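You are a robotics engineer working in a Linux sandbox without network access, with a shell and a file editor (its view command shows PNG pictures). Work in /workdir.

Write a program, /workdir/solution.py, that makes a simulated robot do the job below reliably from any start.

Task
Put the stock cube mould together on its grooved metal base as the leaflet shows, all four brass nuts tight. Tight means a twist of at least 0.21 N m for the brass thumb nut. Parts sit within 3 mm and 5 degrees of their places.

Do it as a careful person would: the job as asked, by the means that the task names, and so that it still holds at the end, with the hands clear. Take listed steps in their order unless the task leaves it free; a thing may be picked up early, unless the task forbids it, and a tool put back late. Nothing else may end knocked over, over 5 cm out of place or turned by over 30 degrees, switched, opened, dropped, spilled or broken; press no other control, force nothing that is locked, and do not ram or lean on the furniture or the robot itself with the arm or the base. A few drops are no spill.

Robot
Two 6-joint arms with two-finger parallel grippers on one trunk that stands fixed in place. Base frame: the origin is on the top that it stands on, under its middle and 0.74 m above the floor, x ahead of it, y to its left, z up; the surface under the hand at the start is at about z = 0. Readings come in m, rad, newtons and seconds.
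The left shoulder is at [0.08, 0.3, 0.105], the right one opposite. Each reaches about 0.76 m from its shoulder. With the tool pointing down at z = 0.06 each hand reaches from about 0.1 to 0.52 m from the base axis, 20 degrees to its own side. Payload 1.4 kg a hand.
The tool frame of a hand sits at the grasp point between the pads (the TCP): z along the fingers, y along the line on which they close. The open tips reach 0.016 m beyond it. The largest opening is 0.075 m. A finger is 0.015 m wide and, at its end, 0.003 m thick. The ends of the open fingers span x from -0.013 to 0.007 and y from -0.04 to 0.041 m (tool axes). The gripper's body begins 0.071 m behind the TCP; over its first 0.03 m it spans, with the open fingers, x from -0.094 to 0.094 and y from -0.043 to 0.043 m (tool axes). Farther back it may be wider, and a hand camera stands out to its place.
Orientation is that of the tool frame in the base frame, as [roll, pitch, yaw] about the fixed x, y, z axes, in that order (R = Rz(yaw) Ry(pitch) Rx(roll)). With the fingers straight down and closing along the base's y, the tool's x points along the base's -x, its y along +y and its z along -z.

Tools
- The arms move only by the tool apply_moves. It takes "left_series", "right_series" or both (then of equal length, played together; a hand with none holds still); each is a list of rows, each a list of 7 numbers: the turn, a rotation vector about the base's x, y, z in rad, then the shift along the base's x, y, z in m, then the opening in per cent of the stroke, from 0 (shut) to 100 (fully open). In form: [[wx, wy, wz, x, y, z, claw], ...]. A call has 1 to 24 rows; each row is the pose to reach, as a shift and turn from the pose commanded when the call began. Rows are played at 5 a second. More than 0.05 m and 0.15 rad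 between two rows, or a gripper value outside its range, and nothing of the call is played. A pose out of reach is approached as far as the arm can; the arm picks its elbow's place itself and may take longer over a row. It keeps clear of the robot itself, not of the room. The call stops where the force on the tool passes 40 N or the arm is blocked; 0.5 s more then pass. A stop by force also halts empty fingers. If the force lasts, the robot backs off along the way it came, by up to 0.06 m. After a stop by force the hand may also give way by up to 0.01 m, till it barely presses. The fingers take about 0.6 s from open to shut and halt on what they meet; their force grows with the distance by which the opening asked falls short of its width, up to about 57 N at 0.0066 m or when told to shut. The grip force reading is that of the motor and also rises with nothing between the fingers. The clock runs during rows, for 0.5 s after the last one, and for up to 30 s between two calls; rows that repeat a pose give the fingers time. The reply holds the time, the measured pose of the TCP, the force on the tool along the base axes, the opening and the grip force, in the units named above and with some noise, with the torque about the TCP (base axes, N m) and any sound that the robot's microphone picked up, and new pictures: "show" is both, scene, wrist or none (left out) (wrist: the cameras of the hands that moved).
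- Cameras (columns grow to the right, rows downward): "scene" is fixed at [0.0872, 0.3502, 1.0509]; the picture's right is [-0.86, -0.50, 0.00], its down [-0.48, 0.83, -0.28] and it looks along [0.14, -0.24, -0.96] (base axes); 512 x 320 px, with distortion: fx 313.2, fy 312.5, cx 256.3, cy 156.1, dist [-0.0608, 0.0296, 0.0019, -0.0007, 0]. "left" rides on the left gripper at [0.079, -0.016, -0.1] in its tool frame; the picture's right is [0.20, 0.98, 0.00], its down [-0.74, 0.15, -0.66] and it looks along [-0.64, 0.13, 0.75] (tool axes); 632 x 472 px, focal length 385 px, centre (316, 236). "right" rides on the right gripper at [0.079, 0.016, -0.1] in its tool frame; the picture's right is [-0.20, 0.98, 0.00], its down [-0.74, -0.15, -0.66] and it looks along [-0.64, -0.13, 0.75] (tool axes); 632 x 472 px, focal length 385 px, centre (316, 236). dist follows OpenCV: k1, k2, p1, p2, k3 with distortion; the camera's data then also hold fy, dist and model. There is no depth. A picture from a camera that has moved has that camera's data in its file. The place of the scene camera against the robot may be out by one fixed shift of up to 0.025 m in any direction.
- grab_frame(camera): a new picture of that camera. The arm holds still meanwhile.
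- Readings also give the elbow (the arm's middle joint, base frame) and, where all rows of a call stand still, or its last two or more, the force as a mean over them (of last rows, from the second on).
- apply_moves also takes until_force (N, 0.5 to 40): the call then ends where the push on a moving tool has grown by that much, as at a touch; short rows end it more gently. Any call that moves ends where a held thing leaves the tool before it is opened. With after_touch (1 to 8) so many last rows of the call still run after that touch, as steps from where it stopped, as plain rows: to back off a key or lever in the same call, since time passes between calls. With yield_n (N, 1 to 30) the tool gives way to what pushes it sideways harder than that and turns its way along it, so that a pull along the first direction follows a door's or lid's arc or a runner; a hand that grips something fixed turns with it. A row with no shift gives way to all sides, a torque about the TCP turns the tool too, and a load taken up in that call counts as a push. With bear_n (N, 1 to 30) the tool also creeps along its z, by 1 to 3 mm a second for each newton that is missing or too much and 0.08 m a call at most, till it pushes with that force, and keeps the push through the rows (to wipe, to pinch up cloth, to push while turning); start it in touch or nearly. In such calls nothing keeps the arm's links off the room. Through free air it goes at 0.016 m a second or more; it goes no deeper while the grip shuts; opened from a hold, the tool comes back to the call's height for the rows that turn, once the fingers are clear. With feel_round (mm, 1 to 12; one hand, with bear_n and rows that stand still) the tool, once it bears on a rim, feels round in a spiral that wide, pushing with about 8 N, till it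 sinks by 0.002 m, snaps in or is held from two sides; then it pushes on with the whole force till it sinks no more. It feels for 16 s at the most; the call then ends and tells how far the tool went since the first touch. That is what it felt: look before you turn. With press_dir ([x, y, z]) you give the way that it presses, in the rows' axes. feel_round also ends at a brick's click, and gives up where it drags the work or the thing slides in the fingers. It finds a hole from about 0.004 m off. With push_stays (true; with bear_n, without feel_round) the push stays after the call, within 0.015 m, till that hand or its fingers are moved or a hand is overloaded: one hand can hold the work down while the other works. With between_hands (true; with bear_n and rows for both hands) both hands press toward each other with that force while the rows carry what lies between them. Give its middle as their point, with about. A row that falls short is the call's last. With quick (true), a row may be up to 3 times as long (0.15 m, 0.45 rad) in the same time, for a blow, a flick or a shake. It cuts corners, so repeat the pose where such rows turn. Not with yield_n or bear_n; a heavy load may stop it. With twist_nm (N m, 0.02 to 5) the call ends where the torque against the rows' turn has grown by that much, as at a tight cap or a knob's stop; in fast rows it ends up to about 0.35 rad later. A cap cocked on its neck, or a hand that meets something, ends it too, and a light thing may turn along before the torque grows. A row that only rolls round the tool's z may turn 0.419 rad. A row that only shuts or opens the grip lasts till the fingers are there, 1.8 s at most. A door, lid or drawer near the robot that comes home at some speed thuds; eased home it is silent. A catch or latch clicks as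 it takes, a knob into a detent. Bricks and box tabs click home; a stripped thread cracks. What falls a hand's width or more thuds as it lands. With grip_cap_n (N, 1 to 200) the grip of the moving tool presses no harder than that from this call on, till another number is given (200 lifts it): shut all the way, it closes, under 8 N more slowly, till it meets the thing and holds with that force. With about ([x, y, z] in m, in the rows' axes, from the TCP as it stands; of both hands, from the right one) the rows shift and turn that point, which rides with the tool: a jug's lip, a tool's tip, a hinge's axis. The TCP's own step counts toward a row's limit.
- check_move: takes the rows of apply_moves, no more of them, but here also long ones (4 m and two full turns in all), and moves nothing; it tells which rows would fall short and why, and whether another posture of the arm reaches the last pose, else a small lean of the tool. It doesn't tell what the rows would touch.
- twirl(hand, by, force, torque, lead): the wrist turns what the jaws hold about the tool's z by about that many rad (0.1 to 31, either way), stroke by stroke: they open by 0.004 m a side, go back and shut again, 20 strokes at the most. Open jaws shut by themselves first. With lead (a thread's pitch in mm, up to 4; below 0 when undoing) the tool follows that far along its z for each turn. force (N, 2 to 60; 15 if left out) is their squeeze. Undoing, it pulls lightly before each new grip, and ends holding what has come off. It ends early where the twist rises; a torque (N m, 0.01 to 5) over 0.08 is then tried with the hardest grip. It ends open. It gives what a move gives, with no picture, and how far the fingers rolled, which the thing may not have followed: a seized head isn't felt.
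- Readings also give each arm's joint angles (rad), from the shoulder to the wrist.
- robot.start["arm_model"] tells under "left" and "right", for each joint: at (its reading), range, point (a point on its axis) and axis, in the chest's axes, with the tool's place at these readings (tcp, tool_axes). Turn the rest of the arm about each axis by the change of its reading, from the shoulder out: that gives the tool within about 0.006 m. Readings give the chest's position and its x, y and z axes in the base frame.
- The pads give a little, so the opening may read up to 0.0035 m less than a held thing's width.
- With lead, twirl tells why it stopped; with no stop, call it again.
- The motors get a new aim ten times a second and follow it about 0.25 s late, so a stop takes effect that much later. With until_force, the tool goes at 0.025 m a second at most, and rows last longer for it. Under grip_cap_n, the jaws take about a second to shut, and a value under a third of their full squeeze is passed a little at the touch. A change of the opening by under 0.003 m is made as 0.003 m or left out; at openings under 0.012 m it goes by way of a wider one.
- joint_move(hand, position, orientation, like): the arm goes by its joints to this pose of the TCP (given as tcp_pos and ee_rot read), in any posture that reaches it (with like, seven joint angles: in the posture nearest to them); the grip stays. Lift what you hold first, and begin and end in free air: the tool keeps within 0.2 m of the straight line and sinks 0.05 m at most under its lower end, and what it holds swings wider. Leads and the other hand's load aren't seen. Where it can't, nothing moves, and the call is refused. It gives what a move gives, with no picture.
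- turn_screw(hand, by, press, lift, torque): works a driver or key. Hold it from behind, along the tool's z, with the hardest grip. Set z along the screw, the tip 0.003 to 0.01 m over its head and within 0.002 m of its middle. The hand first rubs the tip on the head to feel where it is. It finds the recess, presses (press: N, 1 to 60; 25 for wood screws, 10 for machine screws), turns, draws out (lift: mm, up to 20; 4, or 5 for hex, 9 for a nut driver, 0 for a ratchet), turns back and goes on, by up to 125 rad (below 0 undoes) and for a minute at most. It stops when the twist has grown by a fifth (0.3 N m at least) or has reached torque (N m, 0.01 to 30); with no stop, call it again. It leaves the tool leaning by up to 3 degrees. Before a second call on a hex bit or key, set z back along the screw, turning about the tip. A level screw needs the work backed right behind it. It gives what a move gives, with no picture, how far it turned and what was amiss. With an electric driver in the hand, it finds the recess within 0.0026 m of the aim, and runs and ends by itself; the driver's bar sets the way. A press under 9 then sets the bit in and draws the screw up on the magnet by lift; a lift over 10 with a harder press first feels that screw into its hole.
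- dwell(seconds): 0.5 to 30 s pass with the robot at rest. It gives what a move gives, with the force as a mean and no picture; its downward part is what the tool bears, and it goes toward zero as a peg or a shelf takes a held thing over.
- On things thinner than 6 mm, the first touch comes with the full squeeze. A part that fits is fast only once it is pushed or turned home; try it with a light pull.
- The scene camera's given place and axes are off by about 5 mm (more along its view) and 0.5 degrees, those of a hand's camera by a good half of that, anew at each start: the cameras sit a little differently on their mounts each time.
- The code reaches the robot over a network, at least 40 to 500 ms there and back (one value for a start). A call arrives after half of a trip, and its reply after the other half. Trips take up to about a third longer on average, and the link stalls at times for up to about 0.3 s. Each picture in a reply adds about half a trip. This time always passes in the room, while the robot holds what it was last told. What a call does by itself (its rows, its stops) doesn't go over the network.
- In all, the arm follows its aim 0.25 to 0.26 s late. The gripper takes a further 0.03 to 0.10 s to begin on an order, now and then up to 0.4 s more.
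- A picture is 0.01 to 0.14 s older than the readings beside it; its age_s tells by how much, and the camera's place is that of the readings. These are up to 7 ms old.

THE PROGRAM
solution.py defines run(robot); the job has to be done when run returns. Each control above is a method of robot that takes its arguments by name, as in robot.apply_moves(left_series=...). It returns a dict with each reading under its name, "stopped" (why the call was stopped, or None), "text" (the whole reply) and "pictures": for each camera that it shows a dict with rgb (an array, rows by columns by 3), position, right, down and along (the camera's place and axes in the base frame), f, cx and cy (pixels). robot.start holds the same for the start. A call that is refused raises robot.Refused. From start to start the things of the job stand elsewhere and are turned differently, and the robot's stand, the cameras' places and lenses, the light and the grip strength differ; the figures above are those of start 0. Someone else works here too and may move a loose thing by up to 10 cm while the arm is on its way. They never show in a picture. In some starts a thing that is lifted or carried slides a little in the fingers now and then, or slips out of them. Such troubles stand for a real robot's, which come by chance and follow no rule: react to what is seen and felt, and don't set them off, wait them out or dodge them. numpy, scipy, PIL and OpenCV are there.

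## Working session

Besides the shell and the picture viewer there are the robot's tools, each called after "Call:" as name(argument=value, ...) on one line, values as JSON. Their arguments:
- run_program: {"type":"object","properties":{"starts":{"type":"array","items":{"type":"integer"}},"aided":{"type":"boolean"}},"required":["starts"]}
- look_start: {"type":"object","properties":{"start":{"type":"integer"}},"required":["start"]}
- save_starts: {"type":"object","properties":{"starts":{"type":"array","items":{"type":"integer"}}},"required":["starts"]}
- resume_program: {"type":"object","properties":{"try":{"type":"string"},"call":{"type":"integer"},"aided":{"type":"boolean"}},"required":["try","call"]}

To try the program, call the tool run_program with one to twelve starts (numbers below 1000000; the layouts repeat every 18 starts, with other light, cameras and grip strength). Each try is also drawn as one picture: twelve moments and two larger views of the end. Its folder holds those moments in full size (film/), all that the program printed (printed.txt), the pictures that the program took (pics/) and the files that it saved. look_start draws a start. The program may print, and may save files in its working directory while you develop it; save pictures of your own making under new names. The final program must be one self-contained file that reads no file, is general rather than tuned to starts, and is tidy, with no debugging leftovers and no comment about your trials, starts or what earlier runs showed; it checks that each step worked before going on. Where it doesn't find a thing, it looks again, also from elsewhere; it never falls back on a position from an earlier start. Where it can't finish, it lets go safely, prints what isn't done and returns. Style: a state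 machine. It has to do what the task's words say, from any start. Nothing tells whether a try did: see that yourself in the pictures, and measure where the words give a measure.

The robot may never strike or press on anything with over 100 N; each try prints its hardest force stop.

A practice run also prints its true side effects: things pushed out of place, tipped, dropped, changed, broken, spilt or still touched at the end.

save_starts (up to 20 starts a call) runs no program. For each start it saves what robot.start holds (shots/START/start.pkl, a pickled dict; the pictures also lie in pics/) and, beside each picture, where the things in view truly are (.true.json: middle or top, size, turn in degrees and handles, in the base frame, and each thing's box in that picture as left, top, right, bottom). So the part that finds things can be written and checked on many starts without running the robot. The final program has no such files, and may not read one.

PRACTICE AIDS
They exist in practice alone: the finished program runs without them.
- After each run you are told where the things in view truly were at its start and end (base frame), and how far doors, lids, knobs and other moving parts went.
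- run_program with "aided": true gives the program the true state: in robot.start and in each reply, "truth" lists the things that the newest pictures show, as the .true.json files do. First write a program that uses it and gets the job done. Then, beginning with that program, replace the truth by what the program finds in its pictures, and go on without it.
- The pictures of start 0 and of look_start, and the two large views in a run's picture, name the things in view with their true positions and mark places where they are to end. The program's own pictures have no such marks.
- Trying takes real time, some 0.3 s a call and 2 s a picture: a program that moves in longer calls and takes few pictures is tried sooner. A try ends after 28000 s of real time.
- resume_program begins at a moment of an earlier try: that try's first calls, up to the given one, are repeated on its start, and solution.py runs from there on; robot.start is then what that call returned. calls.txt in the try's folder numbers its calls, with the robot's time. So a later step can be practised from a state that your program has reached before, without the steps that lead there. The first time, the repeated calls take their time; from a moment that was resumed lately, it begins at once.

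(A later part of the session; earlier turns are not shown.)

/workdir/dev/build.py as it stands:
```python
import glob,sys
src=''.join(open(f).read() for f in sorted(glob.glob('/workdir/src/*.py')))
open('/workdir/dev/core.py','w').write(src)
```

```bash
cd /workdir; cat dev/mk.sh; cat dev/dbg.py; cat dev/lg.sh; cat dev/rp.py | head -60
```

```text
#!/bin/bash
# usage: mk.sh 'stop expression' [checkpoint file] ; writes the dev solution.py
cd /workdir; python3 dev/build.py
R=None; [ -n "$2" ] && R="'/workdir/runs/$2'"
cat > solution.py <<F
import sys; sys.path.insert(0,'/workdir/dev')
import dbg
def run(robot): dbg.main(robot,resume=$R,stop=lambda j:$1)
F
"""Development wrapper round Job: logging, overlays, checkpoints."""
from dv import *
import core, os, pickle, time, sys, traceback
from rec import Rec
np.set_printoptions(precision=1,suppress=True,linewidth=220)
mm=lambda v:np.asarray(v)*1000
class G: job=None; f=None; off=0; ov=True; stop=None; t0=time.time()
def log(*a):
    print(f'[{G.job.robot._n-1+G.off}]',*a,file=G.f); G.f.flush()
def name(p): return f'{p.kind}#{p.belief.parts.index(p)}' if p in p.belief.parts else 'fingers'
def truth(part,reply):
    ts=[u for u in reply.get('truth') or [] if part.kind.split()[0] in u['name'] and part.kind.split()[-1] in u['name']]
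    if not ts or part.root().local is None: return ''
    c=apply(part.pose(),EZ*part.shape.size[2]/2); t=min(ts,key=lambda u:np.linalg.norm(np.array(u['centre'])-c))
    if np.linalg.norm(np.array(t['centre'])-c)>0.04: return ''
    b=[u for u in reply['truth'] if u['name']=='mould base']
    if b: G.base=flat(*b[0]['centre'][:2],0,np.radians(b[0]['yaw']))
    r=mm(apply(inverse(G.base),t['centre'])) if hasattr(G,'base') else ''
    return f"TRUTH {t['centre']} inbase {r} yaw {t['yaw']} tilt {t['tilt']} {t['foot_top_z']}"
_read=Hand.read
def read(s,reply): _read(s,reply); s.reply=reply; s.grip_force=reply[s.side+'_grasp_force']
Hand.read=read
_learn=Belief.learn
def learn(s,picture,camera,parts):
    m=_learn(s,picture,camera,parts); G.ms.append(m); return m
Belief.learn=learn
_obs=Belief.observe
def observe(s,picture,camera,parts,need,*a,**k):
    G.ms=[]; t=time.time(); r=_obs(s,picture,camera,parts,need,*a,**k); h=camera.parent
    txt=' | '.join(' '.join('%s%d:%.2f'%(g[0].kind[0] if g[0].kind else 'f',*(lambda x:(x.points,x.edges))(Match.of([m[p] for p in g]))) for g in need) for m in G.ms)
    log('   obs',h.side[0],'OK' if r else 'FAIL',txt,f'{time.time()-t:.1f}s','F',h.force,'op',round(h.opening*1000,1))
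    if G.ov:
        n=G.job.robot._n-1+G.off; cv2.imwrite(f'ov/{n:04d}.jpg',overlay(s,picture,camera,parts,scale=1.5)[:580])
    j=G.job
    if r:
        poor=[f'{name(p)}:{m.points:.0f}:{m.edges:.2f}' for p,m in max(G.ms,key=lambda m:Match.of(m.values()).share()).items() if m.points>25 and m.edges<0.6]
        if poor: log('      POOR',*poor)
    if h.held and j.fitting is not None and j.state in('carry','fit'):
        log('      rel',mm(twist_of(inverse(where(j.fitting.target))@h.held.pose())),truth(h.held,h.reply))
    return r
Belief.observe=observe
def wrapm(cls,n,after):
    f=getattr(cls,n)
    def g(s,*a,**k):
        t=time.time(); r=f(s,*a,**k); after(s,r,time.time()-t,*a,**k); return r
    setattr(cls,n,g)
wrapm(Bench,'swing',lambda s,r,t,h,goal,*a:log('  travel',h.side,mm(h.miss(goal))))
wrapm(Hand,'go',lambda s,r,t,goal,*a,**k:log('  go',mm(s.miss(goal)),'F',s.force))
wrapm(Hand,'settle',lambda s,r,t,goal,*a,**k:r and log('  settle',r,mm(s.miss(goal))))
wrapm(Hand,'open_to',lambda s,r,t,w,*a,**k:log('  open',w,'->',s.opening,s.grip_force,'F',s.force,'T',mm(s.torque)))
def traced(s,r,t,poses,**k):
    if 'pushes' in k or 'speed' in k or k.get('touch'): log('  trace' if 'pushes' in k else '  step',mm(s.miss(poses[-1])),'F',s.force,'T',mm(s.torque),truth(s.held,s.reply) if s.held else '',r or '')
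wrapm(Hand,'trace',traced)
wrapm(Planner,'plan',lambda s,r,t,*a:log('PLAN',r and (float(round(r.cost,2)),r.hand.side,name(r.part),'tilt',float(round(r.grip.tilt,2)),mm(r.grip.tips[:3,3]),'seat' if r.target.seat else 'RELAY','SIDE'*(r.grip in SIDE_GRIPS[r.part.kind]),'MEET'*(r.meeting is not None),mm(r.target.local[:3,3])),f'{t:.1f}s'))
wrapm(Planner,'strokes',lambda s,r,t,*a:log('STROKES',r[0].side,'tilt',round(r[1].tilt,2),'span',round(np.ptp(r[2]),2),f'{t:.1f}s'))
wrapm(Fitting,'inspect',lambda s,r,t:log('INSPECT',name(s.part),mm(twist_of(inverse(s.target.local)@G.last_local.get(s.part,s.part.local))),truth(s.part,s.hand.reply)))
wrapm(Screwing,'twist',lambda s,r,t:log('  TWIST',s.nut.belief.parts.index(s.nut),G.job.rounds[s.nut],round(1000*r),round(1000*s.hand.torque[2])))
wrapm(Bench,'confirm',lambda s,r,t,v,kind,place:log('  confirm',kind,mm(place[:2,3]),[mm(p.local[:2,3]) for p in s.things[kind] if p.local is not None]))
G.last_local={}
_recount=Bench.recount
def recount(s,p,h,rack):
    G.ms=[]; r=_recount(s,p,h,rack); log('  recount',*['%d:%.2f'%(m.points,m.edges) for m in (Match.of(x.values()) for x in G.ms)],'->','%.2f'%r.edges); return r
Bench.recount=recount
_sight=Bench.sight
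def sight(s,hand,*a,**k):
    r=_sight(s,hand,*a,**k)
    for p in k.get('alone',()):
        G.last_local[p]=p.local
        if G.job.state=='screw': log('      nut',mm(p.local[:3,3]),truth(p,hand.reply))
    return r
Bench.sight=sight
def checkpoint(j):
    r=j.robot; holders=[j,j.bench,*j.bench.hands]; keep=[h.reply for h in j.bench.hands]; tr=getattr(j,'trouble',None); j.trouble=None
    for o in holders: o.robot=None
    pics=[h.picture for h in j.bench.hands]
    for h in j.bench.hands: h.reply=h.picture=None
    pickle.dump(j,open(f'ck/{r._n-1+G.off:04d}.pkl','wb'))
    for o in holders: o.robot=r
    for h,k,p in zip(j.bench.hands,keep,pics): h.reply=k; h.picture=p
    j.trouble=tr
_hunt=Bench.hunt
def describe(part,T):
    return f"mid {mm(apply(T,EZ*part.shape.size[2]/2))} x {T[:3,0]*100} z {T[:3,2]*100}"
def hunt(s,views,part,place):
    t=time.time(); so=s.belief.settle_on; mo=Hunt.merit_of
    def merit_of(h,T): G.merit=mo(h,T); return G.merit
    def settle_on(options,attempt,least=0.0):
        def a(o):
            G.ms=[]; m=attempt(o); ms=[x[part] for x in G.ms[-len(views):]]
            log('     cand %.2f'%m,'merit %.2f'%G.merit,*['%d:%.2f'%(x.points,x.edges) for x in ms],describe(part,part.local)); return m
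        return so(options,a,least)
    s.belief.settle_on=settle_on; Hunt.merit_of=merit_of
    try: lead=_hunt(s,views,part,place)
    finally: del s.belief.settle_on; Hunt.merit_of=mo
    found=part.local is not None
    log('HUNT',name(part),mm(place[:2,3]),f'{time.time()-t:.0f}s',found and (describe(part,part.pose()),part.parent and part.parent.kind,bool(part.on_table()),truth(part,views[-1].hand.reply)))
    if G.ov:
        keep=s.belief.save(); qs=[h.q for h in s.hands]; ims=[]
        for v in views:
            v.hand.recall(v.q); ps=s.in_view(v.hand)
            if ps: _learn(s.belief,v.picture,v.hand.camera,ps)
            ims.append(overlay(s.belief,v.picture,v.hand.camera,[part] if found else [],scale=1.5)[:580])
        sheet(ims,3,f'ov/hunt{G.job.robot._n-1+G.off:04d}.jpg'); s.belief.restore(keep)
        for h,q in zip(s.hands,qs): h.q=q
    if lead is not None: log('LEAD',describe(part,lead))
    return lead
Bench.hunt=hunt
wrapm(Bench,'forget',lambda s,r,t,part:log('FORGET',name(part),mm(s.last_seen[part][:3,3])))
class Stop(Exception): pass
LIMIT=9000
def stated(n):
    f=getattr(Job,n)
    def g(s):
        log('STATE',n,f'{time.time()-G.t0:.0f}s')
        if n not in('recover','progress','choose'): checkpoint(s)
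        if n in('recover','give_up'): log('LAST',[h.reply['text'][-300:] for h in s.bench.hands if h in s.bench.unparked])
        if G.stop and G.stop(s) or time.time()-G.t0>LIMIT: raise Stop()
        try: return f(s)
        except (Setback,s.robot.Refused) as e: log('SETBACK',e); raise
    setattr(Job,n,g)
for n in [n for n,f in vars(Job).items() if callable(f) and f.__code__.co_argcount==1 and n not in('run','at_hand')]: stated(n)
def begin(robot,resume=None,stop=None,ov=True):
    for d in ('ov','ck'): os.makedirs(d,exist_ok=True)
    G.f=open('dbg.txt','w'); G.stop=stop; G.ov=ov; r=Rec(robot)
    if resume:
        j=pickle.load(open(resume,'rb')); G.off=int(os.path.basename(resume)[:4])
        for o in [j,j.bench,*j.bench.hands]: o.robot=r
        for h in j.bench.hands: h.reply=robot.start
        for p in j.bench.belief.parts: p.shape=SHAPES[p.kind]
    else: j=Job(r)
    G.job=j; return j
def main(robot,**k):
    j=begin(robot,**k)
    try: j.run()
    except Stop: print('stopped by dev')
    except Exception: log('CRASH',traceback.format_exc()); print('CRASH',traceback.format_exc()[-200:])
#!/bin/bash
# lg.sh run from to [pattern]
awk -v a=$2 -v b=$3 '{n=substr($1,2)+0} n>=a&&n<=b' /workdir/runs/$1/dbg.txt | grep -v LAST | grep "${4:-.}" | sed 's/TRUTH \[[^]]*\]//; s/  */ /g; s/array//g; s/\[ /[/g' | cut -c1-${W:-170}
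"""Offline replay: feeds the logged replies of a run to a checkpointed job."""
from dv import *
import core, pickle, rec
np.set_printoptions(precision=1,suppress=True,linewidth=200)
mm=lambda v:np.asarray(v)*1000
class Halt(Exception): pass
class Fake:
    class Refused(Exception): pass
    def __init__(s,d,n):
        s.d=d; s.L={e[0]:e for e in rec.load(d) if e[1]!='note'}; s.n=n; s.start=s.get(0); s.halt=10**9
    def get(s,n):
        r=dict(s.L[n][3]); r['pictures']={c:rec.picture(s.d,p) for c,p in r.get('pictures',{}).items()}; return r
    def __getattr__(s,name):
        def call(**kw):
            if s.n>=s.halt: raise Halt()
            s.n+=1; return s.get(s.n)
        return call
def job(run,n):
    d='/workdir/runs/'+run; r=Fake(d,n)
    if n==0: return Job(r)
    j=pickle.load(open(f'{d}/ck/{n:04d}.pkl','rb'))
    for o in [j,j.bench,*j.bench.hands]: o.robot=r
    for h in j.bench.hands: h.reply=r.get(n)
    return fix(j)
def fix(j):
    for p in j.bench.belief.parts: p.shape=SHAPES[p.kind]
    for h in j.bench.hands:
        if not hasattr(h,'command'): h.command=h.q+h.slack
        if h.held: h.grip=next((g for g in GRIPS[h.held.kind]+SIDE_GRIPS[h.held.kind] if np.allclose(g.tool,h.grip.tool)),h.grip)
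    return j
def until_observe(j,n):
    """Runs the job up to the observation of call n; gives its arguments."""
    o=Belief.observe; got=[]
    def f(s,*a,**k):
        if j.robot.n>=n: got.append(a); raise Halt()
        return o(s,*a,**k)
    Belief.observe=f
    try: j.run()
    except Halt: pass
    Belief.observe=o
    return got[0]
```

```bash
cd /workdir; cat src/30_belief.py
```

```text
# ----------------------------------------------------------------------------------------------
# What the robot believes: a tree of frames whose errors share one Kalman filter
# ----------------------------------------------------------------------------------------------

STATES = 256


def spread(shift, angle):
    """Standard deviations of a pose, from those of its shifts (m) and turns (rad)."""
    return np.r_[np.broadcast_to(shift, 3), np.broadcast_to(angle, 3)]


def lying(shift, yaw):
    return spread((shift, shift, 0.0001), (0.0005, 0.0005, yaw))


class Frame:
    """A camera or a part, placed relative to its parent (None is the base frame)."""

    def __init__(self, belief, kind=None):
        self.belief, self.kind, self.shape = belief, kind, SHAPES.get(kind)
        self.states = belief.enrol(self, 6)
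        self.parent, self.local, self.seat = None, None, None

    def put(self, parent, local, deviation):
        self.parent, self.local = parent, local
        self.belief.reset(self.states, deviation)

    def loosen(self, deviation):
        self.belief.covariance[self.states, self.states] += np.diag(deviation ** 2)

    def nudge(self, change):
        if self.local is not None:
            self.local = self.local @ step(change)

    def save(self):
        return self.local

    def restore(self, local):
        self.local = local

    def pose(self):
        return self.local if self.parent is None else self.parent.pose() @ self.local

    def sensitivity(self):
        """The twist (base frame) that each of the filter's states gives this frame."""
        twists = np.zeros((6, STATES)) if self.parent is None else self.parent.sensitivity()
        twists[:, self.states] = adjoint(self.pose())
        return twists

    def root(self):
        """The rack or base that a part is in, or else the part itself."""
        return self.parent if isinstance(self.parent, Frame) else self

    def on_table(self):
        """Whether a part is known to rest on the table, right way up."""
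        return self.parent is None and self.local is not None and tilt_of(self.local) < 0.1 and self.local[2, 3] < 0.004


class Match:
    """How well a part's model agreed with a picture."""

    def __init__(self, points=0.0, edges=0.0):
        self.points, self.edges = points, edges

    @staticmethod
    def of(matches):
        points = sum(match.points for match in matches)
        return Match(points, sum(match.points * match.edges for match in matches) / max(points, 1e-6))

    def share(self):
        return self.edges * self.points / (self.points + 8)

    def evidence(self):
        return self.points * (self.edges - 0.45)

    def good(self, share=0.5, points=12):
        return self.points >= points and self.edges >= share


class Belief:
    def __init__(self):
        self.covariance = np.zeros((STATES, STATES))
        self.members, self.parts, self.used = [], [], 0
        self.random = np.random.default_rng(0)

    def enrol(self, member, count):
        self.used += count
        states = slice(self.used - count, self.used)
        self.members.append((member, states))
        return states

    def part(self, kind):
        self.parts.append(Frame(self, kind))
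        return self.parts[-1]

    def known(self, *kinds):
        return [part for part in self.parts if part.root().local is not None and (not kinds or part.kind in kinds)]

    def family(self, part):
        return [other for other in self.parts if other.root() is part.root()]

    def reset(self, states, deviation):
        self.covariance[states, :] = self.covariance[:, states] = 0
        self.covariance[states, states] = np.diag(np.asarray(deviation) ** 2)

    def nudge(self, change):
        for member, states in self.members:
            member.nudge(change[states])

    def doubt(self, frame, other):
        """Standard deviations of a frame's pose (in its own axes) as seen from another frame."""
        twists = adjoint(inverse(frame.pose())) @ (frame.sensitivity() - other.sensitivity())
        return np.sqrt(np.maximum(np.diag(twists @ self.covariance @ twists.T), 0))

    def unhidden(self, points, eye):
        """Which points (base frame) no known part hides from the eye."""
        clear = np.ones(len(points), bool)
        for part in self.known():
            into = inverse(part.pose())
            local, origin = apply(into, points), apply(into, eye)
            ray = local - origin
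            low, high = part.shape.solids[:, 0].min(0), part.shape.solids[:, 1].max(0)
            with np.errstate(divide="ignore", invalid="ignore"):
                one, two = (low - origin) / ray, (high - origin) / ray
            enter = np.minimum(one, two).max(1)
            near = np.flatnonzero(clear & (np.maximum(one, two).min(1) > enter) & (enter < 1))
            clear[near] = ~part.shape.hides(local[near], origin)
        return clear

    def save(self):
        return [member.save() for member, _ in self.members], self.covariance.copy()

    def restore(self, saved):
        for (member, _), mean in zip(self.members, saved[0]):
            member.restore(mean)
        self.covariance = saved[1].copy()

    def settle_on(self, options, attempt, least=0.0):
        """Attempts each option from the present belief. Keeps what came of the best, if its merit is over the least."""
        before = self.save()
        best = (least, before)
        for option in options:
            if (merit := attempt(option)) > best[0]:
                best = (merit, self.save())
            self.restore(before)
        self.restore(best[1])
        return best[0] > least

    def learn(self, picture, camera, parts):
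        """Fits the parts to a picture and updates the filter; gives their matches."""
        fit = Fit(self, picture, camera, parts, np.zeros(STATES))
        guess = fit.search() if fit.reach > 3 else fit.best_of([fit.origin, *fit.swarm(fit.origin)])
        change = fit.gain @ guess
        self.nudge(change)
        fit = Fit(self, picture, camera, parts, -change)
        guess, information, matches = fit.refine(fit.origin, (3, 2, 2, 2))
        self.nudge(fit.gain @ guess - change)
        self.covariance -= fit.gain @ (np.eye(len(guess)) - np.linalg.inv(information)) @ fit.gain.T
        self.covariance = (self.covariance + self.covariance.T) / 2
        return dict(zip(parts, matches))

    def observe(self, picture, camera, parts, need, doubts=(), may_hide=None):
        """Learns from a picture if each group of parts in need agrees with it; gives their matches, or None.

        While they agree poorly, each of the doubts (frames with added deviations) is tried in turn.
        """
        before, best = self.save(), None
        for count, doubt in enumerate(({}, *doubts)):
            self.restore(before)
            for frame, deviation in doubt.items():
                frame.loosen(deviation)
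            matches = self.learn(picture, camera, parts)
            groups = [Match.of([matches[part] for part in group]) for group in need]
            merit = np.mean([match.share() for match in [Match.of(matches.values()), *groups]])
            if best is None or merit > best[0] + 0.025:
                best = (merit, groups, self.save())
            if all(match.good(0.68 if count else 0.8, 0) or match.points < 8 for match in best[1]):
                break
        agreed = all(match.good() or may_hide in group and match.points < 45 for group, match in zip(need, best[1]))
        self.restore(best[2] if agreed else before)
        return best[1] if agreed else None


class Fit:
    """The fit of some parts to one picture.

    Its unknowns are a vector with a standard normal prior, which basis turns into a twist of each
    part relative to the camera, and gain into a change of the filter's states.
    """

    def __init__(self, belief, picture, camera, parts, mean):
        self.belief, self.picture, self.parts = belief, picture, parts
        self.eye = camera.pose()
        own = camera.sensitivity()
        self.world = [part.pose() for part in parts]
        self.seen = [inverse(self.eye) @ T for T in self.world]
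        twists = np.vstack([adjoint(inverse(T)) @ (part.sensitivity() - own) for T, part in zip(self.world, parts)])
        values, vectors = np.linalg.eigh(twists @ belief.covariance @ twists.T)
        values, vectors = np.sqrt(values[values > 1e-11]), vectors[:, values > 1e-11]
        self.basis = (vectors * values).reshape(len(parts), 6, -1)
        self.gain = belief.covariance @ twists.T @ (vectors / values)
        self.offset = (twists @ mean).reshape(-1, 6)
        self.origin = -(vectors / values).T @ self.offset.ravel()
        rows = [part.shape.facing(inverse(M)[:3, 3]) for part, M in zip(parts, self.seen)]
        self.owner = np.concatenate([np.full(len(r), k) for k, r in enumerate(rows)])
        self.rows = np.vstack(rows)
        points, directions = self.placed(np.array(self.world))
        clear = belief.unhidden(points, self.eye[:3, 3])
        points, directions = self.placed(np.array(self.seen))
        pixels, self.normals, length = picture.project(points, directions)
        size = np.array([picture.width, picture.height])
        keep = clear & (points[:, 2] > 0.03) & (length > 0.15) & (np.abs(pixels - size / 2) < size / 2 + 60).all(1)
        self.rows, self.owner, self.normals = self.rows[keep], self.owner[keep], self.normals[keep]
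        self.reach, self.stride = 0.0, 1 + len(self.rows) // 350
        if keep.any():
            slopes = self.slopes(np.array(self.seen), points[keep], self.normals, slice(None))
            self.reach = np.percentile(np.linalg.norm(slopes, axis=1), 80)

    def poses(self, guess):
        return np.array([M @ step(twist) for M, twist in zip(self.seen, self.offset + self.basis @ guess)])

    def placed(self, poses, some=slice(None)):
        T, rows = poses[self.owner[some]], self.rows[some]
        return (np.einsum("nij,nj->ni", T[:, :3, :3], rows[:, :3]) + T[:, :3, 3],
                np.einsum("nij,nj->ni", T[:, :3, :3], rows[:, 3:6]))

    def slopes(self, poses, points, normals, some):
        """How far each unknown moves each edge point across its edge, in pixels."""
        pull = np.c_[normals, -(normals * points[:, :2]).sum(1) / points[:, 2]] * self.picture.focal[0] / points[:, 2:]
        pull = np.einsum("nij,ni->nj", poses[self.owner[some], :3, :3], pull)
        twist = np.c_[pull, np.cross(self.rows[some, :3], pull)]
        return np.einsum("ni,nij->nj", twist, self.basis[self.owner[some]])

    def refine(self, guess, reaches, stride=1):
        """Pulls the model onto the nearest edges; gives the unknowns, their information and the matches."""
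        information, matches = np.eye(len(guess)), [Match() for _ in self.parts]
        for reach in reaches:
            poses = self.poses(guess)
            some = np.arange(0, len(self.rows), stride)
            points, directions = self.placed(poses, some)
            pixels, normals, _ = self.picture.project(points, directions)
            free = self.picture.lookup(self.picture.free, pixels) > 0
            if free.sum() < 6:
                break
            some, points, pixels, normals = some[free], points[free], pixels[free], normals[free]
            offset, clarity = self.picture.snap(pixels, normals, reach)
            slopes = self.slopes(poses, points, normals, some)
            weight = self.rows[some, 12] * clarity ** 2 / (1 + (offset / (0.35 * reach + 0.2)) ** 2) ** 2
            count = np.bincount(self.owner[some], self.rows[some, 12], len(self.parts))
            # The errors along one part's edges go together, so many points count for little more than some.
            weight *= stride / (1.0 + 0.5 * reach) ** 2 / (1 + stride * count[self.owner[some]] / 150)
            information = np.eye(len(guess)) + slopes.T @ (slopes * weight[:, None])
            guess = guess + np.linalg.solve(information, slopes.T @ (weight * offset) - guess)
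            hits = np.bincount(self.owner[some], self.rows[some, 12] * clarity * np.exp(-0.5 * offset ** 2), len(self.parts))
            matches = [Match(stride * n, h / max(n, 1e-6)) for n, h in zip(count, hits)]
        return guess, information, matches

    def swarm(self, centre, count=250):
        """Lets many guesses round one slide onto edges at once, in a linear model; gives the best different ends."""
        poses, some = self.poses(centre), np.arange(0, len(self.rows), self.stride)
        points, directions = self.placed(poses, some)
        pixels, normals, _ = self.picture.project(points, directions)
        free = self.picture.lookup(self.picture.free, pixels) > 0
        if free.sum() < 6:
            return []
        some, reach = some[free], int(np.clip(3.5 * self.reach, 8, 40))
        offsets, clarities = self.picture.nearest(pixels[free], normals[free], reach)
        slopes = self.slopes(poses, points[free], normals[free], some)
        axes = np.linalg.svd(slopes, full_matrices=False)[2][:14]
        slopes, middle, size = slopes @ axes.T, axes @ centre, len(axes)
        products = (slopes[:, :, None] * slopes[:, None]).reshape(len(some), -1)
        scatter = self.belief.random.uniform(0.05, 0.6, (count, 1)) * reach / max(self.reach, 2.5)
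        moves = scatter * self.belief.random.normal(size=(count, size))
        for width in np.geomspace(reach / 2.5, 1.5, 10):
            shifts = moves @ slopes.T
            at = np.arange(len(some)), np.clip(2 * (shifts + reach) + 0.5, 0, 4 * reach).astype(int)
            gaps, clarity = offsets[at] - shifts, clarities[at] * self.rows[some, 12]
            weight = clarity / (1 + (gaps / width) ** 2) ** 2 / width ** 2
            moves += np.linalg.solve(np.eye(size) + (weight @ products).reshape(-1, size, size),
                                     ((weight * gaps) @ slopes - middle - moves)[..., None])[..., 0]
        merit = (clarity * np.exp(-0.4 * gaps ** 2)).sum(1) / self.rows[some, 12].sum() - 0.001 * ((middle + moves) ** 2).sum(1)
        ends = []
        while len(ends) < 3 and merit.max() > 0:
            ends.append(centre + moves[merit.argmax()] @ axes)
            merit[np.abs(shifts - shifts[merit.argmax()]).mean(1) < 0.7] = 0
        return ends

    def best_of(self, starts):
        """Refines each start; gives the end that lies best on the picture's edges."""
        ends = []
        for start in starts:
            guess, _, matches = self.refine(start, (5, 3, 2, 2), self.stride)
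            ends.append((Match.of(matches).share() - 0.002 * guess @ guess, guess))
        return max(ends, key=lambda end: end[0])[1]

    def spots(self):
        """Points on and round the parts that lie on the table, with the colours they should show."""
        owners, points, colours = [], [], []
        for k, part in enumerate(self.parts):
            if part.on_table():
                length, width, height = part.shape.size
                angle = np.arange(24) * np.pi / 12
                ring = np.c_[np.cos(angle), np.sin(angle)]
                if part.kind != "nut":
                    ring /= np.abs(ring).max(1, keepdims=True)
                half = np.array([length, width]) / 2
                spots = np.r_[np.c_[ring * (half - min(0.005, width / 3)), np.full(24, height)],
                              np.c_[ring * (half + 0.008), np.zeros(24)]]
                clear = self.belief.unhidden(apply(self.world[k], spots), self.eye[:3, 3])
                owners += [k] * clear.sum()
                points += list(spots[clear])
                colours += list(np.repeat([part.shape.colour, TABLE], 24)[clear])
        return np.array(owners, int), np.reshape(points, (-1, 3)), np.array(colours, int)

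    def pixels_of(self, guesses, owners, points):
        """The pixels of some points of the parts, for each of many guesses."""
        pixels = np.zeros((len(guesses), len(points), 2))
        for k in np.unique(owners):
            twists = self.offset[k] + guesses @ self.basis[k].T
            moved = points[owners == k] @ Rotation.from_rotvec(twists[:, 3:]).as_matrix().transpose(0, 2, 1) + twists[:, None, :3]
            pixels[:, owners == k] = self.picture.pixels(apply(self.seen[k], moved))
        return pixels

    def search(self):
        """Tries many guesses from the prior, then refines the most promising ones."""
        picture, random = self.picture, self.belief.random
        count = np.bincount(self.owner)[self.owner]
        chance = self.rows[:, 12] / np.sqrt(count)
        some = random.choice(len(self.rows), min(200, len(self.rows)), False, chance / chance.sum())
        angles, spots = np.arctan2(self.normals[some, 1], self.normals[some, 0]), self.spots()

        def colour_merit(guesses):
            if not len(spots[0]):
                return np.zeros(len(guesses))
            shares = picture.lookup(picture.colours(), self.pixels_of(guesses, *spots[:2])).astype(float)
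            right = np.take_along_axis(shares, spots[2][None, :, None], 2)[..., 0]
            return right.sum(1) / (shares.sum((1, 2)) + 3)

        def merit(guesses, width):
            pixels = self.pixels_of(guesses, self.owner[some], self.rows[some, :3])
            free = picture.lookup(picture.free, pixels)
            hits = picture.hits(picture.edge_maps(), pixels, angles, width) * free
            return hits.sum(1) / (free.sum(1) + 12) + 0.6 * colour_merit(guesses) - 0.002 * (guesses ** 2).sum(1)

        guesses = random.normal(size=(800, len(self.origin))) * random.uniform(0.2, 1.5, (800, 1))
        for width, scatter in ((max(4.0, self.reach / 3), 0.35), (max(3.0, self.reach / 6), 0.15)):
            best = guesses[np.argsort(-merit(guesses, width))[:30]]
            guesses = np.r_[best, np.repeat(best, 16, 0) + random.normal(size=(480, len(self.origin))) * scatter]
        starts = np.r_[guesses[np.argsort(-merit(guesses, 3.0))[[0, 1, 3, 8, 20, 50]]], [self.origin]]
        ends = np.array([self.refine(guess, (10, 7, 5, 3, 3), self.stride)[0] for guess in starts])
        ends = ends[np.argsort(-merit(ends, 1.5))]
        return self.best_of([*ends[:2], *self.swarm(ends[0])])
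```

```bash
cd /workdir; df -h . | tail -1; du -sh runs; dev/mk.sh "False"; cat solution.py
```

```text
/dev/vda        252G  7.7G   74G  10% /
5.7G	runs
import sys; sys.path.insert(0,'/workdir/dev')
import dbg
def run(robot): dbg.main(robot,resume=None,stop=lambda j:False)
```

Call:
run_program(starts=[186,187,190,195,197,213], aided=true)

```text
start 186: the program ran to its end; ended at 1661 s after 958 calls; force stops 0; side effects: none; picture: runs/027_start186/film.png
truly, at the start (base frame, m): mould base middle [0.388, -0.183, 0.039], turned -89.0 degrees; long slat middle [0.138, -0.01, 0.025], turned -106.0 degrees; long slat middle [0.167, -0.018, 0.025], turned -106.0 degrees; long slat middle [0.196, -0.027, 0.025], turned -106.0 degrees; long slat middle [0.225, -0.035, 0.025], turned -106.0 degrees; cross slat middle [0.447, 0.17, 0.021], turned 5.0 degrees; cross slat middle [0.449, 0.139, 0.021], turned 5.0 degrees; cross slat middle [0.452, 0.107, 0.021], turned 5.0 degrees; cross slat middle [0.455, 0.075, 0.021], turned 5.0 degrees; cross slat middle [0.458, 0.044, 0.021], turned 5.0 degrees; cross slat middle [0.461, 0.012, 0.021], turned 5.0 degrees; mould lid middle [0.453, -0.435, 0.018], turned -90.0 degrees; clamp bar middle [0.338, -0.435, 0.006], turned -94.0 degrees; clamp bar middle [0.288, -0.452, 0.006], turned -92.0 degrees; brass thumb nut middle [0.232, -0.182, 0.008], turned -122.0 degrees; brass thumb nut middle [0.226, -0.435, 0.008], turned -44.0 degrees
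truly, at the end (base frame, m): mould base middle [0.388, -0.183, 0.039], turned -89.0 degrees; long slat middle [0.342, -0.184, 0.03], turned -89.0 degrees; long slat middle [0.372, -0.184, 0.03], turned -89.0 degrees; long slat middle [0.433, -0.183, 0.03], turned 91.0 degrees; long slat middle [0.403, -0.184, 0.03], turned -89.0 degrees; cross slat middle [0.387, -0.139, 0.034], turned 1.0 degrees; cross slat middle [0.387, -0.109, 0.034], turned 1.0 degrees; cross slat middle [0.387, -0.169, 0.034], turned 1.0 degrees; cross slat middle [0.388, -0.199, 0.034], turned 1.0 degrees; cross slat middle [0.388, -0.229, 0.034], turned 1.0 degrees; cross slat middle [0.388, -0.259, 0.034], turned 1.0 degrees; mould lid middle [0.389, -0.183, 0.058], turned 91.0 degrees; clamp bar middle [0.388, -0.244, 0.06], turned 1.0 degrees; clamp bar middle [0.387, -0.124, 0.06], turned 1.0 degrees; brass thumb nut middle [0.307, -0.125, 0.074], turned -165.0 degrees; brass thumb nut middle [0.308, -0.244, 0.074], turned -65.0 degrees
The mould is together and its four nuts are tight.

start 187: the program ran to its end; ended at 1944 s after 1104 calls; force stops 0; side effects: none; picture: runs/027_start187/film.png
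truly, at the start (base frame, m): mould base middle [0.39, -0.193, 0.039], turned -97.0 degrees; long slat middle [0.16, 0.068, 0.025], turned -97.0 degrees; long slat middle [0.19, 0.065, 0.025], turned -97.0 degrees; long slat middle [0.22, 0.061, 0.025], turned -97.0 degrees; long slat middle [0.25, 0.058, 0.025], turned -97.0 degrees; cross slat middle [0.465, 0.166, 0.021], turned 17.0 degrees; cross slat middle [0.474, 0.136, 0.021], turned 17.0 degrees; cross slat middle [0.483, 0.105, 0.021], turned 17.0 degrees; cross slat middle [0.493, 0.075, 0.021], turned 17.0 degrees; cross slat middle [0.502, 0.045, 0.021], turned 17.0 degrees; cross slat middle [0.511, 0.014, 0.021], turned 17.0 degrees; mould lid middle [0.402, -0.46, 0.018], turned -81.0 degrees; clamp bar middle [0.154, -0.241, 0.006], turned -86.0 degrees; clamp bar middle [0.285, -0.441, 0.006], turned -90.0 degrees; brass thumb nut middle [0.224, -0.207, 0.008], turned 120.0 degrees; brass thumb nut middle [0.163, -0.44, 0.008], turned -103.0 degrees
truly, at the end (base frame, m): mould base middle [0.39, -0.193, 0.039], turned -97.0 degrees; long slat middle [0.345, -0.189, 0.03], turned -96.0 degrees; cross slat middle [0.395, -0.149, 0.034], turned -6.0 degrees; cross slat middle [0.392, -0.179, 0.034], turned -6.0 degrees; mould lid middle [0.39, -0.194, 0.059], turned 84.0 degrees; clamp bar middle [0.398, -0.133, 0.06], turned -7.0 degrees; clamp bar middle [0.383, -0.252, 0.06], turned -6.0 degrees; brass thumb nut middle [0.463, -0.262, 0.074], turned 85.0 degrees; brass thumb nut middle [0.477, -0.143, 0.074], turned -36.0 degrees; brass thumb nut middle [0.304, -0.244, 0.074], turned -117.0 degrees; brass thumb nut middle [0.318, -0.125, 0.074], turned 130.0 degrees; handle post middle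 [0.193, -0.89, 0.056], turned -90.0 degrees; thumb knob middle [0.133, -0.89, 0.023], turned -90.0 degrees; peg board middle [0.163, -0.89, 0.015], turned -90.0 degrees
carry: right arm: stopped in row 4 (right hand): the held thing left the tool; the commanded pose is now the measured one
fit: the cross slat doesn't go home
inspect: the cross slat isn't where it was
The mould is together and its four nuts are tight.

start 190: the program ran to its end; ended at 2241 s after 1275 calls; force stops 0; side effects: none; picture: runs/027_start190/film.png
truly, at the start (base frame, m): mould base middle [0.381, -0.094, 0.039], turned -103.0 degrees; long slat middle [0.22, 0.188, 0.025], turned -92.0 degrees; long slat middle [0.25, 0.187, 0.025], turned -92.0 degrees; long slat middle [0.28, 0.186, 0.025], turned -92.0 degrees; long slat middle [0.31, 0.186, 0.025], turned -92.0 degrees; cross slat middle [0.534, 0.257, 0.021], turned -26.0 degrees; cross slat middle [0.52, 0.229, 0.021], turned -26.0 degrees; cross slat middle [0.506, 0.2, 0.021], turned -26.0 degrees; cross slat middle [0.492, 0.171, 0.021], turned -26.0 degrees; cross slat middle [0.478, 0.143, 0.021], turned -26.0 degrees; cross slat middle [0.464, 0.114, 0.021], turned -26.0 degrees; mould lid middle [0.46, -0.367, 0.018], turned -88.0 degrees; clamp bar middle [0.352, -0.336, 0.006], turned -91.0 degrees; clamp bar middle [0.125, -0.471, 0.006], turned -116.0 degrees; brass thumb nut middle [0.337, -0.509, 0.008], turned -134.0 degrees; brass thumb nut middle [0.173, -0.097, 0.008], turned -106.0 degrees
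truly, at the end (base frame, m): mould base middle [0.381, -0.094, 0.039], turned -103.0 degrees; mould lid middle [0.38, -0.095, 0.058], turned 77.0 degrees; clamp bar middle [0.367, -0.152, 0.06], turned -13.0 degrees; clamp bar middle [0.394, -0.036, 0.06], turned -13.0 degrees; brass thumb nut middle [0.317, -0.017, 0.074], turned -54.0 degrees; brass thumb nut middle [0.445, -0.17, 0.074], turned 61.0 degrees; brass thumb nut middle [0.289, -0.134, 0.074], turned -153.0 degrees; brass thumb nut middle [0.472, -0.053, 0.074], turned -95.0 degrees; handle post middle [0.193, -0.79, 0.056], turned -90.0 degrees; thumb knob middle [0.133, -0.79, 0.023], turned -90.0 degrees; peg board middle [0.163, -0.79, 0.015], turned -90.0 degrees; sesame oil cruet middle [0.123, -0.872, 0.044], turned -90.0 degrees; slat holder middle [0.259, 0.183, 0.008], turned -91.0 degrees; pepper shaker middle [0.196, -0.872, 0.038], turned -90.0 degrees
fit: the cross slat doesn't go home
inspect: the cross slat isn't where it was
screw: right arm: stopped in row 2 (right hand): the held thing left the tool; the commanded pose is now the measured one
The mould is together and its four nuts are tight.

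start 195: the program ran to its end; ended at 1478 s after 724 calls; force stops 0; side effects: none; picture: runs/027_start195/film.png
truly, at the start (base frame, m): mould base middle [0.368, 0.11, 0.039], turned -90.0 degrees; long slat middle [0.231, 0.359, 0.025], turned -74.0 degrees; long slat middle [0.26, 0.367, 0.025], turned -74.0 degrees; long slat middle [0.288, 0.376, 0.025], turned -74.0 degrees; long slat middle [0.317, 0.384, 0.025], turned -74.0 degrees; cross slat middle [0.46, 0.457, 0.021], turned 13.0 degrees; cross slat middle [0.467, 0.426, 0.021], turned 13.0 degrees; cross slat middle [0.474, 0.395, 0.021], turned 13.0 degrees; cross slat middle [0.481, 0.364, 0.021], turned 13.0 degrees; cross slat middle [0.488, 0.333, 0.021], turned 13.0 degrees; cross slat middle [0.495, 0.302, 0.021], turned 13.0 degrees; mould lid middle [0.461, -0.136, 0.018], turned 90.0 degrees; clamp bar middle [0.349, -0.125, 0.006], turned -92.0 degrees; clamp bar middle [0.302, -0.15, 0.006], turned -90.0 degrees; brass thumb nut middle [0.508, 0.089, 0.008], turned 10.0 degrees; brass thumb nut middle [0.173, 0.005, 0.008], turned -64.0 degrees
truly, at the end (base frame, m): mould base middle [0.368, 0.11, 0.039], turned -90.0 degrees; mould lid middle [0.368, 0.108, 0.059], turned 90.0 degrees; clamp bar middle [0.369, 0.051, 0.06], turned 0.0 degrees; clamp bar middle [0.369, 0.17, 0.06], turned 0.0 degrees; brass thumb nut middle [0.448, 0.17, 0.081], turned 16.0 degrees; brass thumb nut middle [0.288, 0.05, 0.081], turned -144.0 degrees; brass thumb nut middle [0.288, 0.17, 0.081], turned 63.0 degrees; handle post middle [0.193, -0.59, 0.056], turned -90.0 degrees; thumb knob middle [0.133, -0.59, 0.023], turned -90.0 degrees; peg board middle [0.163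, -0.59, 0.015], turned -90.0 degrees; sesame oil cruet middle [0.123, -0.672, 0.044], turned -90.0 degrees; pepper shaker middle [0.196, -0.672, 0.038], turned -90.0 degrees; salt shaker middle [0.123, -0.745, 0.038], turned -90.0 degrees; slat holder middle [0.273, 0.371, 0.008], turned -73.0 degrees; rice vinegar cruet middle [0.196, -0.745, 0.044], turned -90.0 degrees; cruet stand middle [0.318, -0.71, 0.063], turned -90.0 degrees
carry: left arm: stopped in row 5 (left hand): the held thing left the tool; the commanded pose is now the measured one
search: a nut is still missing
consider: no way was found to bring a nut to its place
consider: no way was found to bring a nut to its place
consider: no way was found to bring a nut to its place
consider: no way was found to bring a nut to its place
consider: no way was found to bring a nut to its place
consider: no way was found to bring a nut to its place
consider: no way was found to bring a nut to its place
consider: no way was found to bring a nut to its place
consider: no way was found to bring a nut to its place
consider: no way was found to bring a nut to its place
consider: no way was found to bring a nut to its place
consider: no way was found to bring a nut to its place
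consider: no way was found to bring a nut to its place
Not done: 1 x nut not in place, 4 x nut not tight

start 197: the program ran to its end; ended at 1903 s after 1060 calls; force stops 0; side effects: none; picture: runs/027_start197/film.png
truly, at the start (base frame, m): mould base middle [0.399, -0.004, 0.039], turned -91.0 degrees; long slat middle [0.191, 0.238, 0.025], turned -87.0 degrees; long slat middle [0.221, 0.239, 0.025], turned -87.0 degrees; long slat middle [0.251, 0.241, 0.025], turned -87.0 degrees; long slat middle [0.281, 0.242, 0.025], turned -87.0 degrees; cross slat middle [0.462, 0.353, 0.021], turned -3.0 degrees; cross slat middle [0.46, 0.322, 0.021], turned -3.0 degrees; cross slat middle [0.459, 0.29, 0.021], turned -3.0 degrees; cross slat middle [0.457, 0.258, 0.021], turned -3.0 degrees; cross slat middle [0.455, 0.226, 0.021], turned -3.0 degrees; cross slat middle [0.454, 0.194, 0.021], turned -3.0 degrees; mould lid middle [0.44, -0.262, 0.018], turned -86.0 degrees; clamp bar middle [0.201, -0.369, 0.006], turned -125.0 degrees; clamp bar middle [0.272, 0.023, 0.006], turned -89.0 degrees; brass thumb nut middle [0.177, 0.05, 0.008], turned 85.0 degrees; brass thumb nut middle [0.164, -0.075, 0.008], turned 24.0 degrees
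truly, at the end (base frame, m): mould base middle [0.399, -0.004, 0.039], turned -91.0 degrees; mould lid middle [0.397, -0.005, 0.059], turned -91.0 degrees; clamp bar middle [0.397, -0.064, 0.06], turned 179.0 degrees; clamp bar middle [0.399, 0.057, 0.06], turned -1.0 degrees; brass thumb nut middle [0.32, 0.058, 0.074], turned 84.0 degrees; brass thumb nut middle [0.478, -0.065, 0.074], turned 172.0 degrees; brass thumb nut middle [0.48, 0.055, 0.074], turned 172.0 degrees; brass thumb nut middle [0.318, -0.062, 0.074], turned 82.0 degrees; handle post middle [0.193, -0.69, 0.056], turned -90.0 degrees; thumb knob middle [0.133, -0.69, 0.023], turned -90.0 degrees; peg board middle [0.163, -0.69, 0.015], turned -90.0 degrees; sesame oil cruet middle [0.123, -0.772, 0.044], turned -90.0 degrees; pepper shaker middle [0.196, -0.772, 0.038], turned -90.0 degrees; slat holder middle [0.234, 0.24, 0.008], turned -87.0 degrees; salt shaker middle [0.123, -0.845, 0.038], turned -90.0 degrees; rice vinegar cruet middle [0.196, -0.845, 0.044], turned -90.0 degrees
The mould is together and its four nuts are tight.

start 213: the program ran to its end; ended at 1784 s after 1049 calls; force stops 0; side effects: none; picture: runs/027_start213/film.png
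truly, at the start (base frame, m): mould base middle [0.368, 0.11, 0.039], turned -90.0 degrees; long slat middle [0.231, 0.359, 0.025], turned -74.0 degrees; long slat middle [0.26, 0.367, 0.025], turned -74.0 degrees; long slat middle [0.288, 0.376, 0.025], turned -74.0 degrees; long slat middle [0.317, 0.384, 0.025], turned -74.0 degrees; cross slat middle [0.46, 0.457, 0.021], turned 13.0 degrees; cross slat middle [0.467, 0.426, 0.021], turned 13.0 degrees; cross slat middle [0.474, 0.395, 0.021], turned 13.0 degrees; cross slat middle [0.481, 0.364, 0.021], turned 13.0 degrees; cross slat middle [0.488, 0.333, 0.021], turned 13.0 degrees; cross slat middle [0.495, 0.302, 0.021], turned 13.0 degrees; mould lid middle [0.461, -0.136, 0.018], turned 90.0 degrees; clamp bar middle [0.349, -0.125, 0.006], turned -92.0 degrees; clamp bar middle [0.302, -0.15, 0.006], turned -90.0 degrees; brass thumb nut middle [0.508, 0.089, 0.008], turned 10.0 degrees; brass thumb nut middle [0.243, -0.235, 0.008], turned -139.0 degrees
truly, at the end (base frame, m): mould base middle [0.368, 0.11, 0.039], turned -90.0 degrees; mould lid middle [0.368, 0.108, 0.059], turned 90.0 degrees; clamp bar middle [0.368, 0.049, 0.06], turned 0.0 degrees; clamp bar middle [0.367, 0.17, 0.06], turned 0.0 degrees; brass thumb nut middle [0.448, 0.17, 0.074], turned 147.0 degrees; brass thumb nut middle [0.448, 0.05, 0.074], turned 79.0 degrees; brass thumb nut middle [0.288, 0.05, 0.074], turned 106.0 degrees; brass thumb nut middle [0.288, 0.17, 0.074], turned -28.0 degrees; handle post middle [0.193, -0.59, 0.056], turned -90.0 degrees; thumb knob middle [0.133, -0.59, 0.023], turned -90.0 degrees; peg board middle [0.163, -0.59, 0.015], turned -90.0 degrees; sesame oil cruet middle [0.123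, -0.672, 0.044], turned -90.0 degrees; pepper shaker middle [0.196, -0.672, 0.038], turned -90.0 degrees; salt shaker middle [0.123, -0.745, 0.038], turned -90.0 degrees; slat holder middle [0.273, 0.371, 0.008], turned -73.0 degrees; rice vinegar cruet middle [0.196, -0.745, 0.044], turned -90.0 degrees
The mould is together and its four nuts are tight.
```

```bash
cd /workdir; python3 dev/build.py; cp dev/core.py solution.py; grep -n "PLAN\|SETBACK\|HUNT\|LEAD\|FORGET" runs/027_start195/dbg.txt | sed -n '12,48p' | cut -c1-260
```

```text
625:[381] PLAN (0.95, 'left', 'bar#4', 'tilt', 0.3, array([0., 0., 4.]), 'seat', '', '', array([60.,  0., 54.])) 0.6s
677:[418] PLAN (0.94, 'left', 'bar#5', 'tilt', 0.3, array([0., 0., 4.]), 'seat', '', '', array([-60.,   0.,  54.])) 0.3s
728:[451] PLAN (0.2, 'left', 'nut#7', 'tilt', 0.0, array([0., 0., 5.]), 'seat', '', '', array([60., 80., 73.])) 1.8s
772:[484] PLAN (0.23, 'left', 'nut#8', 'tilt', 0.0, array([0., 0., 5.]), 'seat', '', '', array([-60.,  80.,  73.])) 0.9s
812:[509] PLAN (0.5, 'left', 'nut#6', 'tilt', 0.6, array([0., 0., 5.]), 'seat', '', '', array([ 60., -80.,  73.])) 0.5s
827:[521] SETBACK left arm: stopped in row 5 (left hand): the held thing left the tool; the commanded pose is now the measured one
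831:[522] FORGET nut#6 [ 284.9 -192.    99.9]
856:[536] HUNT nut#6 [ 284.9 -192. ] 8s False
879:[543] HUNT nut#6 [328. 256.] 19s False
925:[580] HUNT nut#6 [ 211.6 -139.9] 9s False
947:[586] HUNT nut#6 [ 366.8 -154.6] 13s False
963:[593] HUNT nut#6 [ 276.4 -281.6] 6s False
983:[604] HUNT nut#6 [ 116. -248.] 7s False
984:[604] LEAD mid [ 115.2 -251.2    8.2] x [ 80.2 -59.8  -1.8] z [  -1.4    1.1 -100. ]
1004:[616] HUNT nut#6 [ 115.3 -251.3] 7s False
1005:[616] LEAD mid [ 115.2 -251.     8.4] x [ 70.6 -70.8  -2.3] z [  -1.6    1.6 -100. ]
1029:[628] HUNT nut#6 [356.  -8.] 9s False
1030:[628] SETBACK a nut is still missing
1055:[637] HUNT nut#6 [ 284.9 -192. ] 7s False
1078:[645] HUNT nut#6 [328. 256.] 18s False
1118:[683] HUNT nut#6 [ 193.8 -323.6] 6s False
1119:[683] LEAD mid [ 114.9 -249.4    5.2] x [-66.4 -74.6  -5. ] z [  3.3   3.7 -99.9]
1139:[694] HUNT nut#6 [ 114.6 -249.7] 7s ('mid [ 115.6 -250.6    8. ] x [-91.2  40.9   0. ] z [  0.   0. 100.]', None, True, '')
1142:[694] PLAN (0.49, 'left', 'nut#9', 'tilt', 0.0, array([0., 0., 5.]), 'seat', '', '', array([ 60., -80.,  73.])) 0.5s
1189:[723] PLAN None 0.5s
1190:[723] SETBACK no way was found to bring a nut to its place
1195:[723] PLAN None 0.5s
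1196:[723] SETBACK no way was found to bring a nut to its place
1201:[723] PLAN None 0.5s
1202:[723] SETBACK no way was found to bring a nut to its place
1207:[723] PLAN None 0.5s
1208:[723] SETBACK no way was found to bring a nut to its place
1213:[723] PLAN None 0.5s
1214:[723] SETBACK no way was found to bring a nut to its place
1219:[723] PLAN None 0.5s
1220:[723] SETBACK no way was found to bring a nut to its place
1225:[723] PLAN None 0.5s
```

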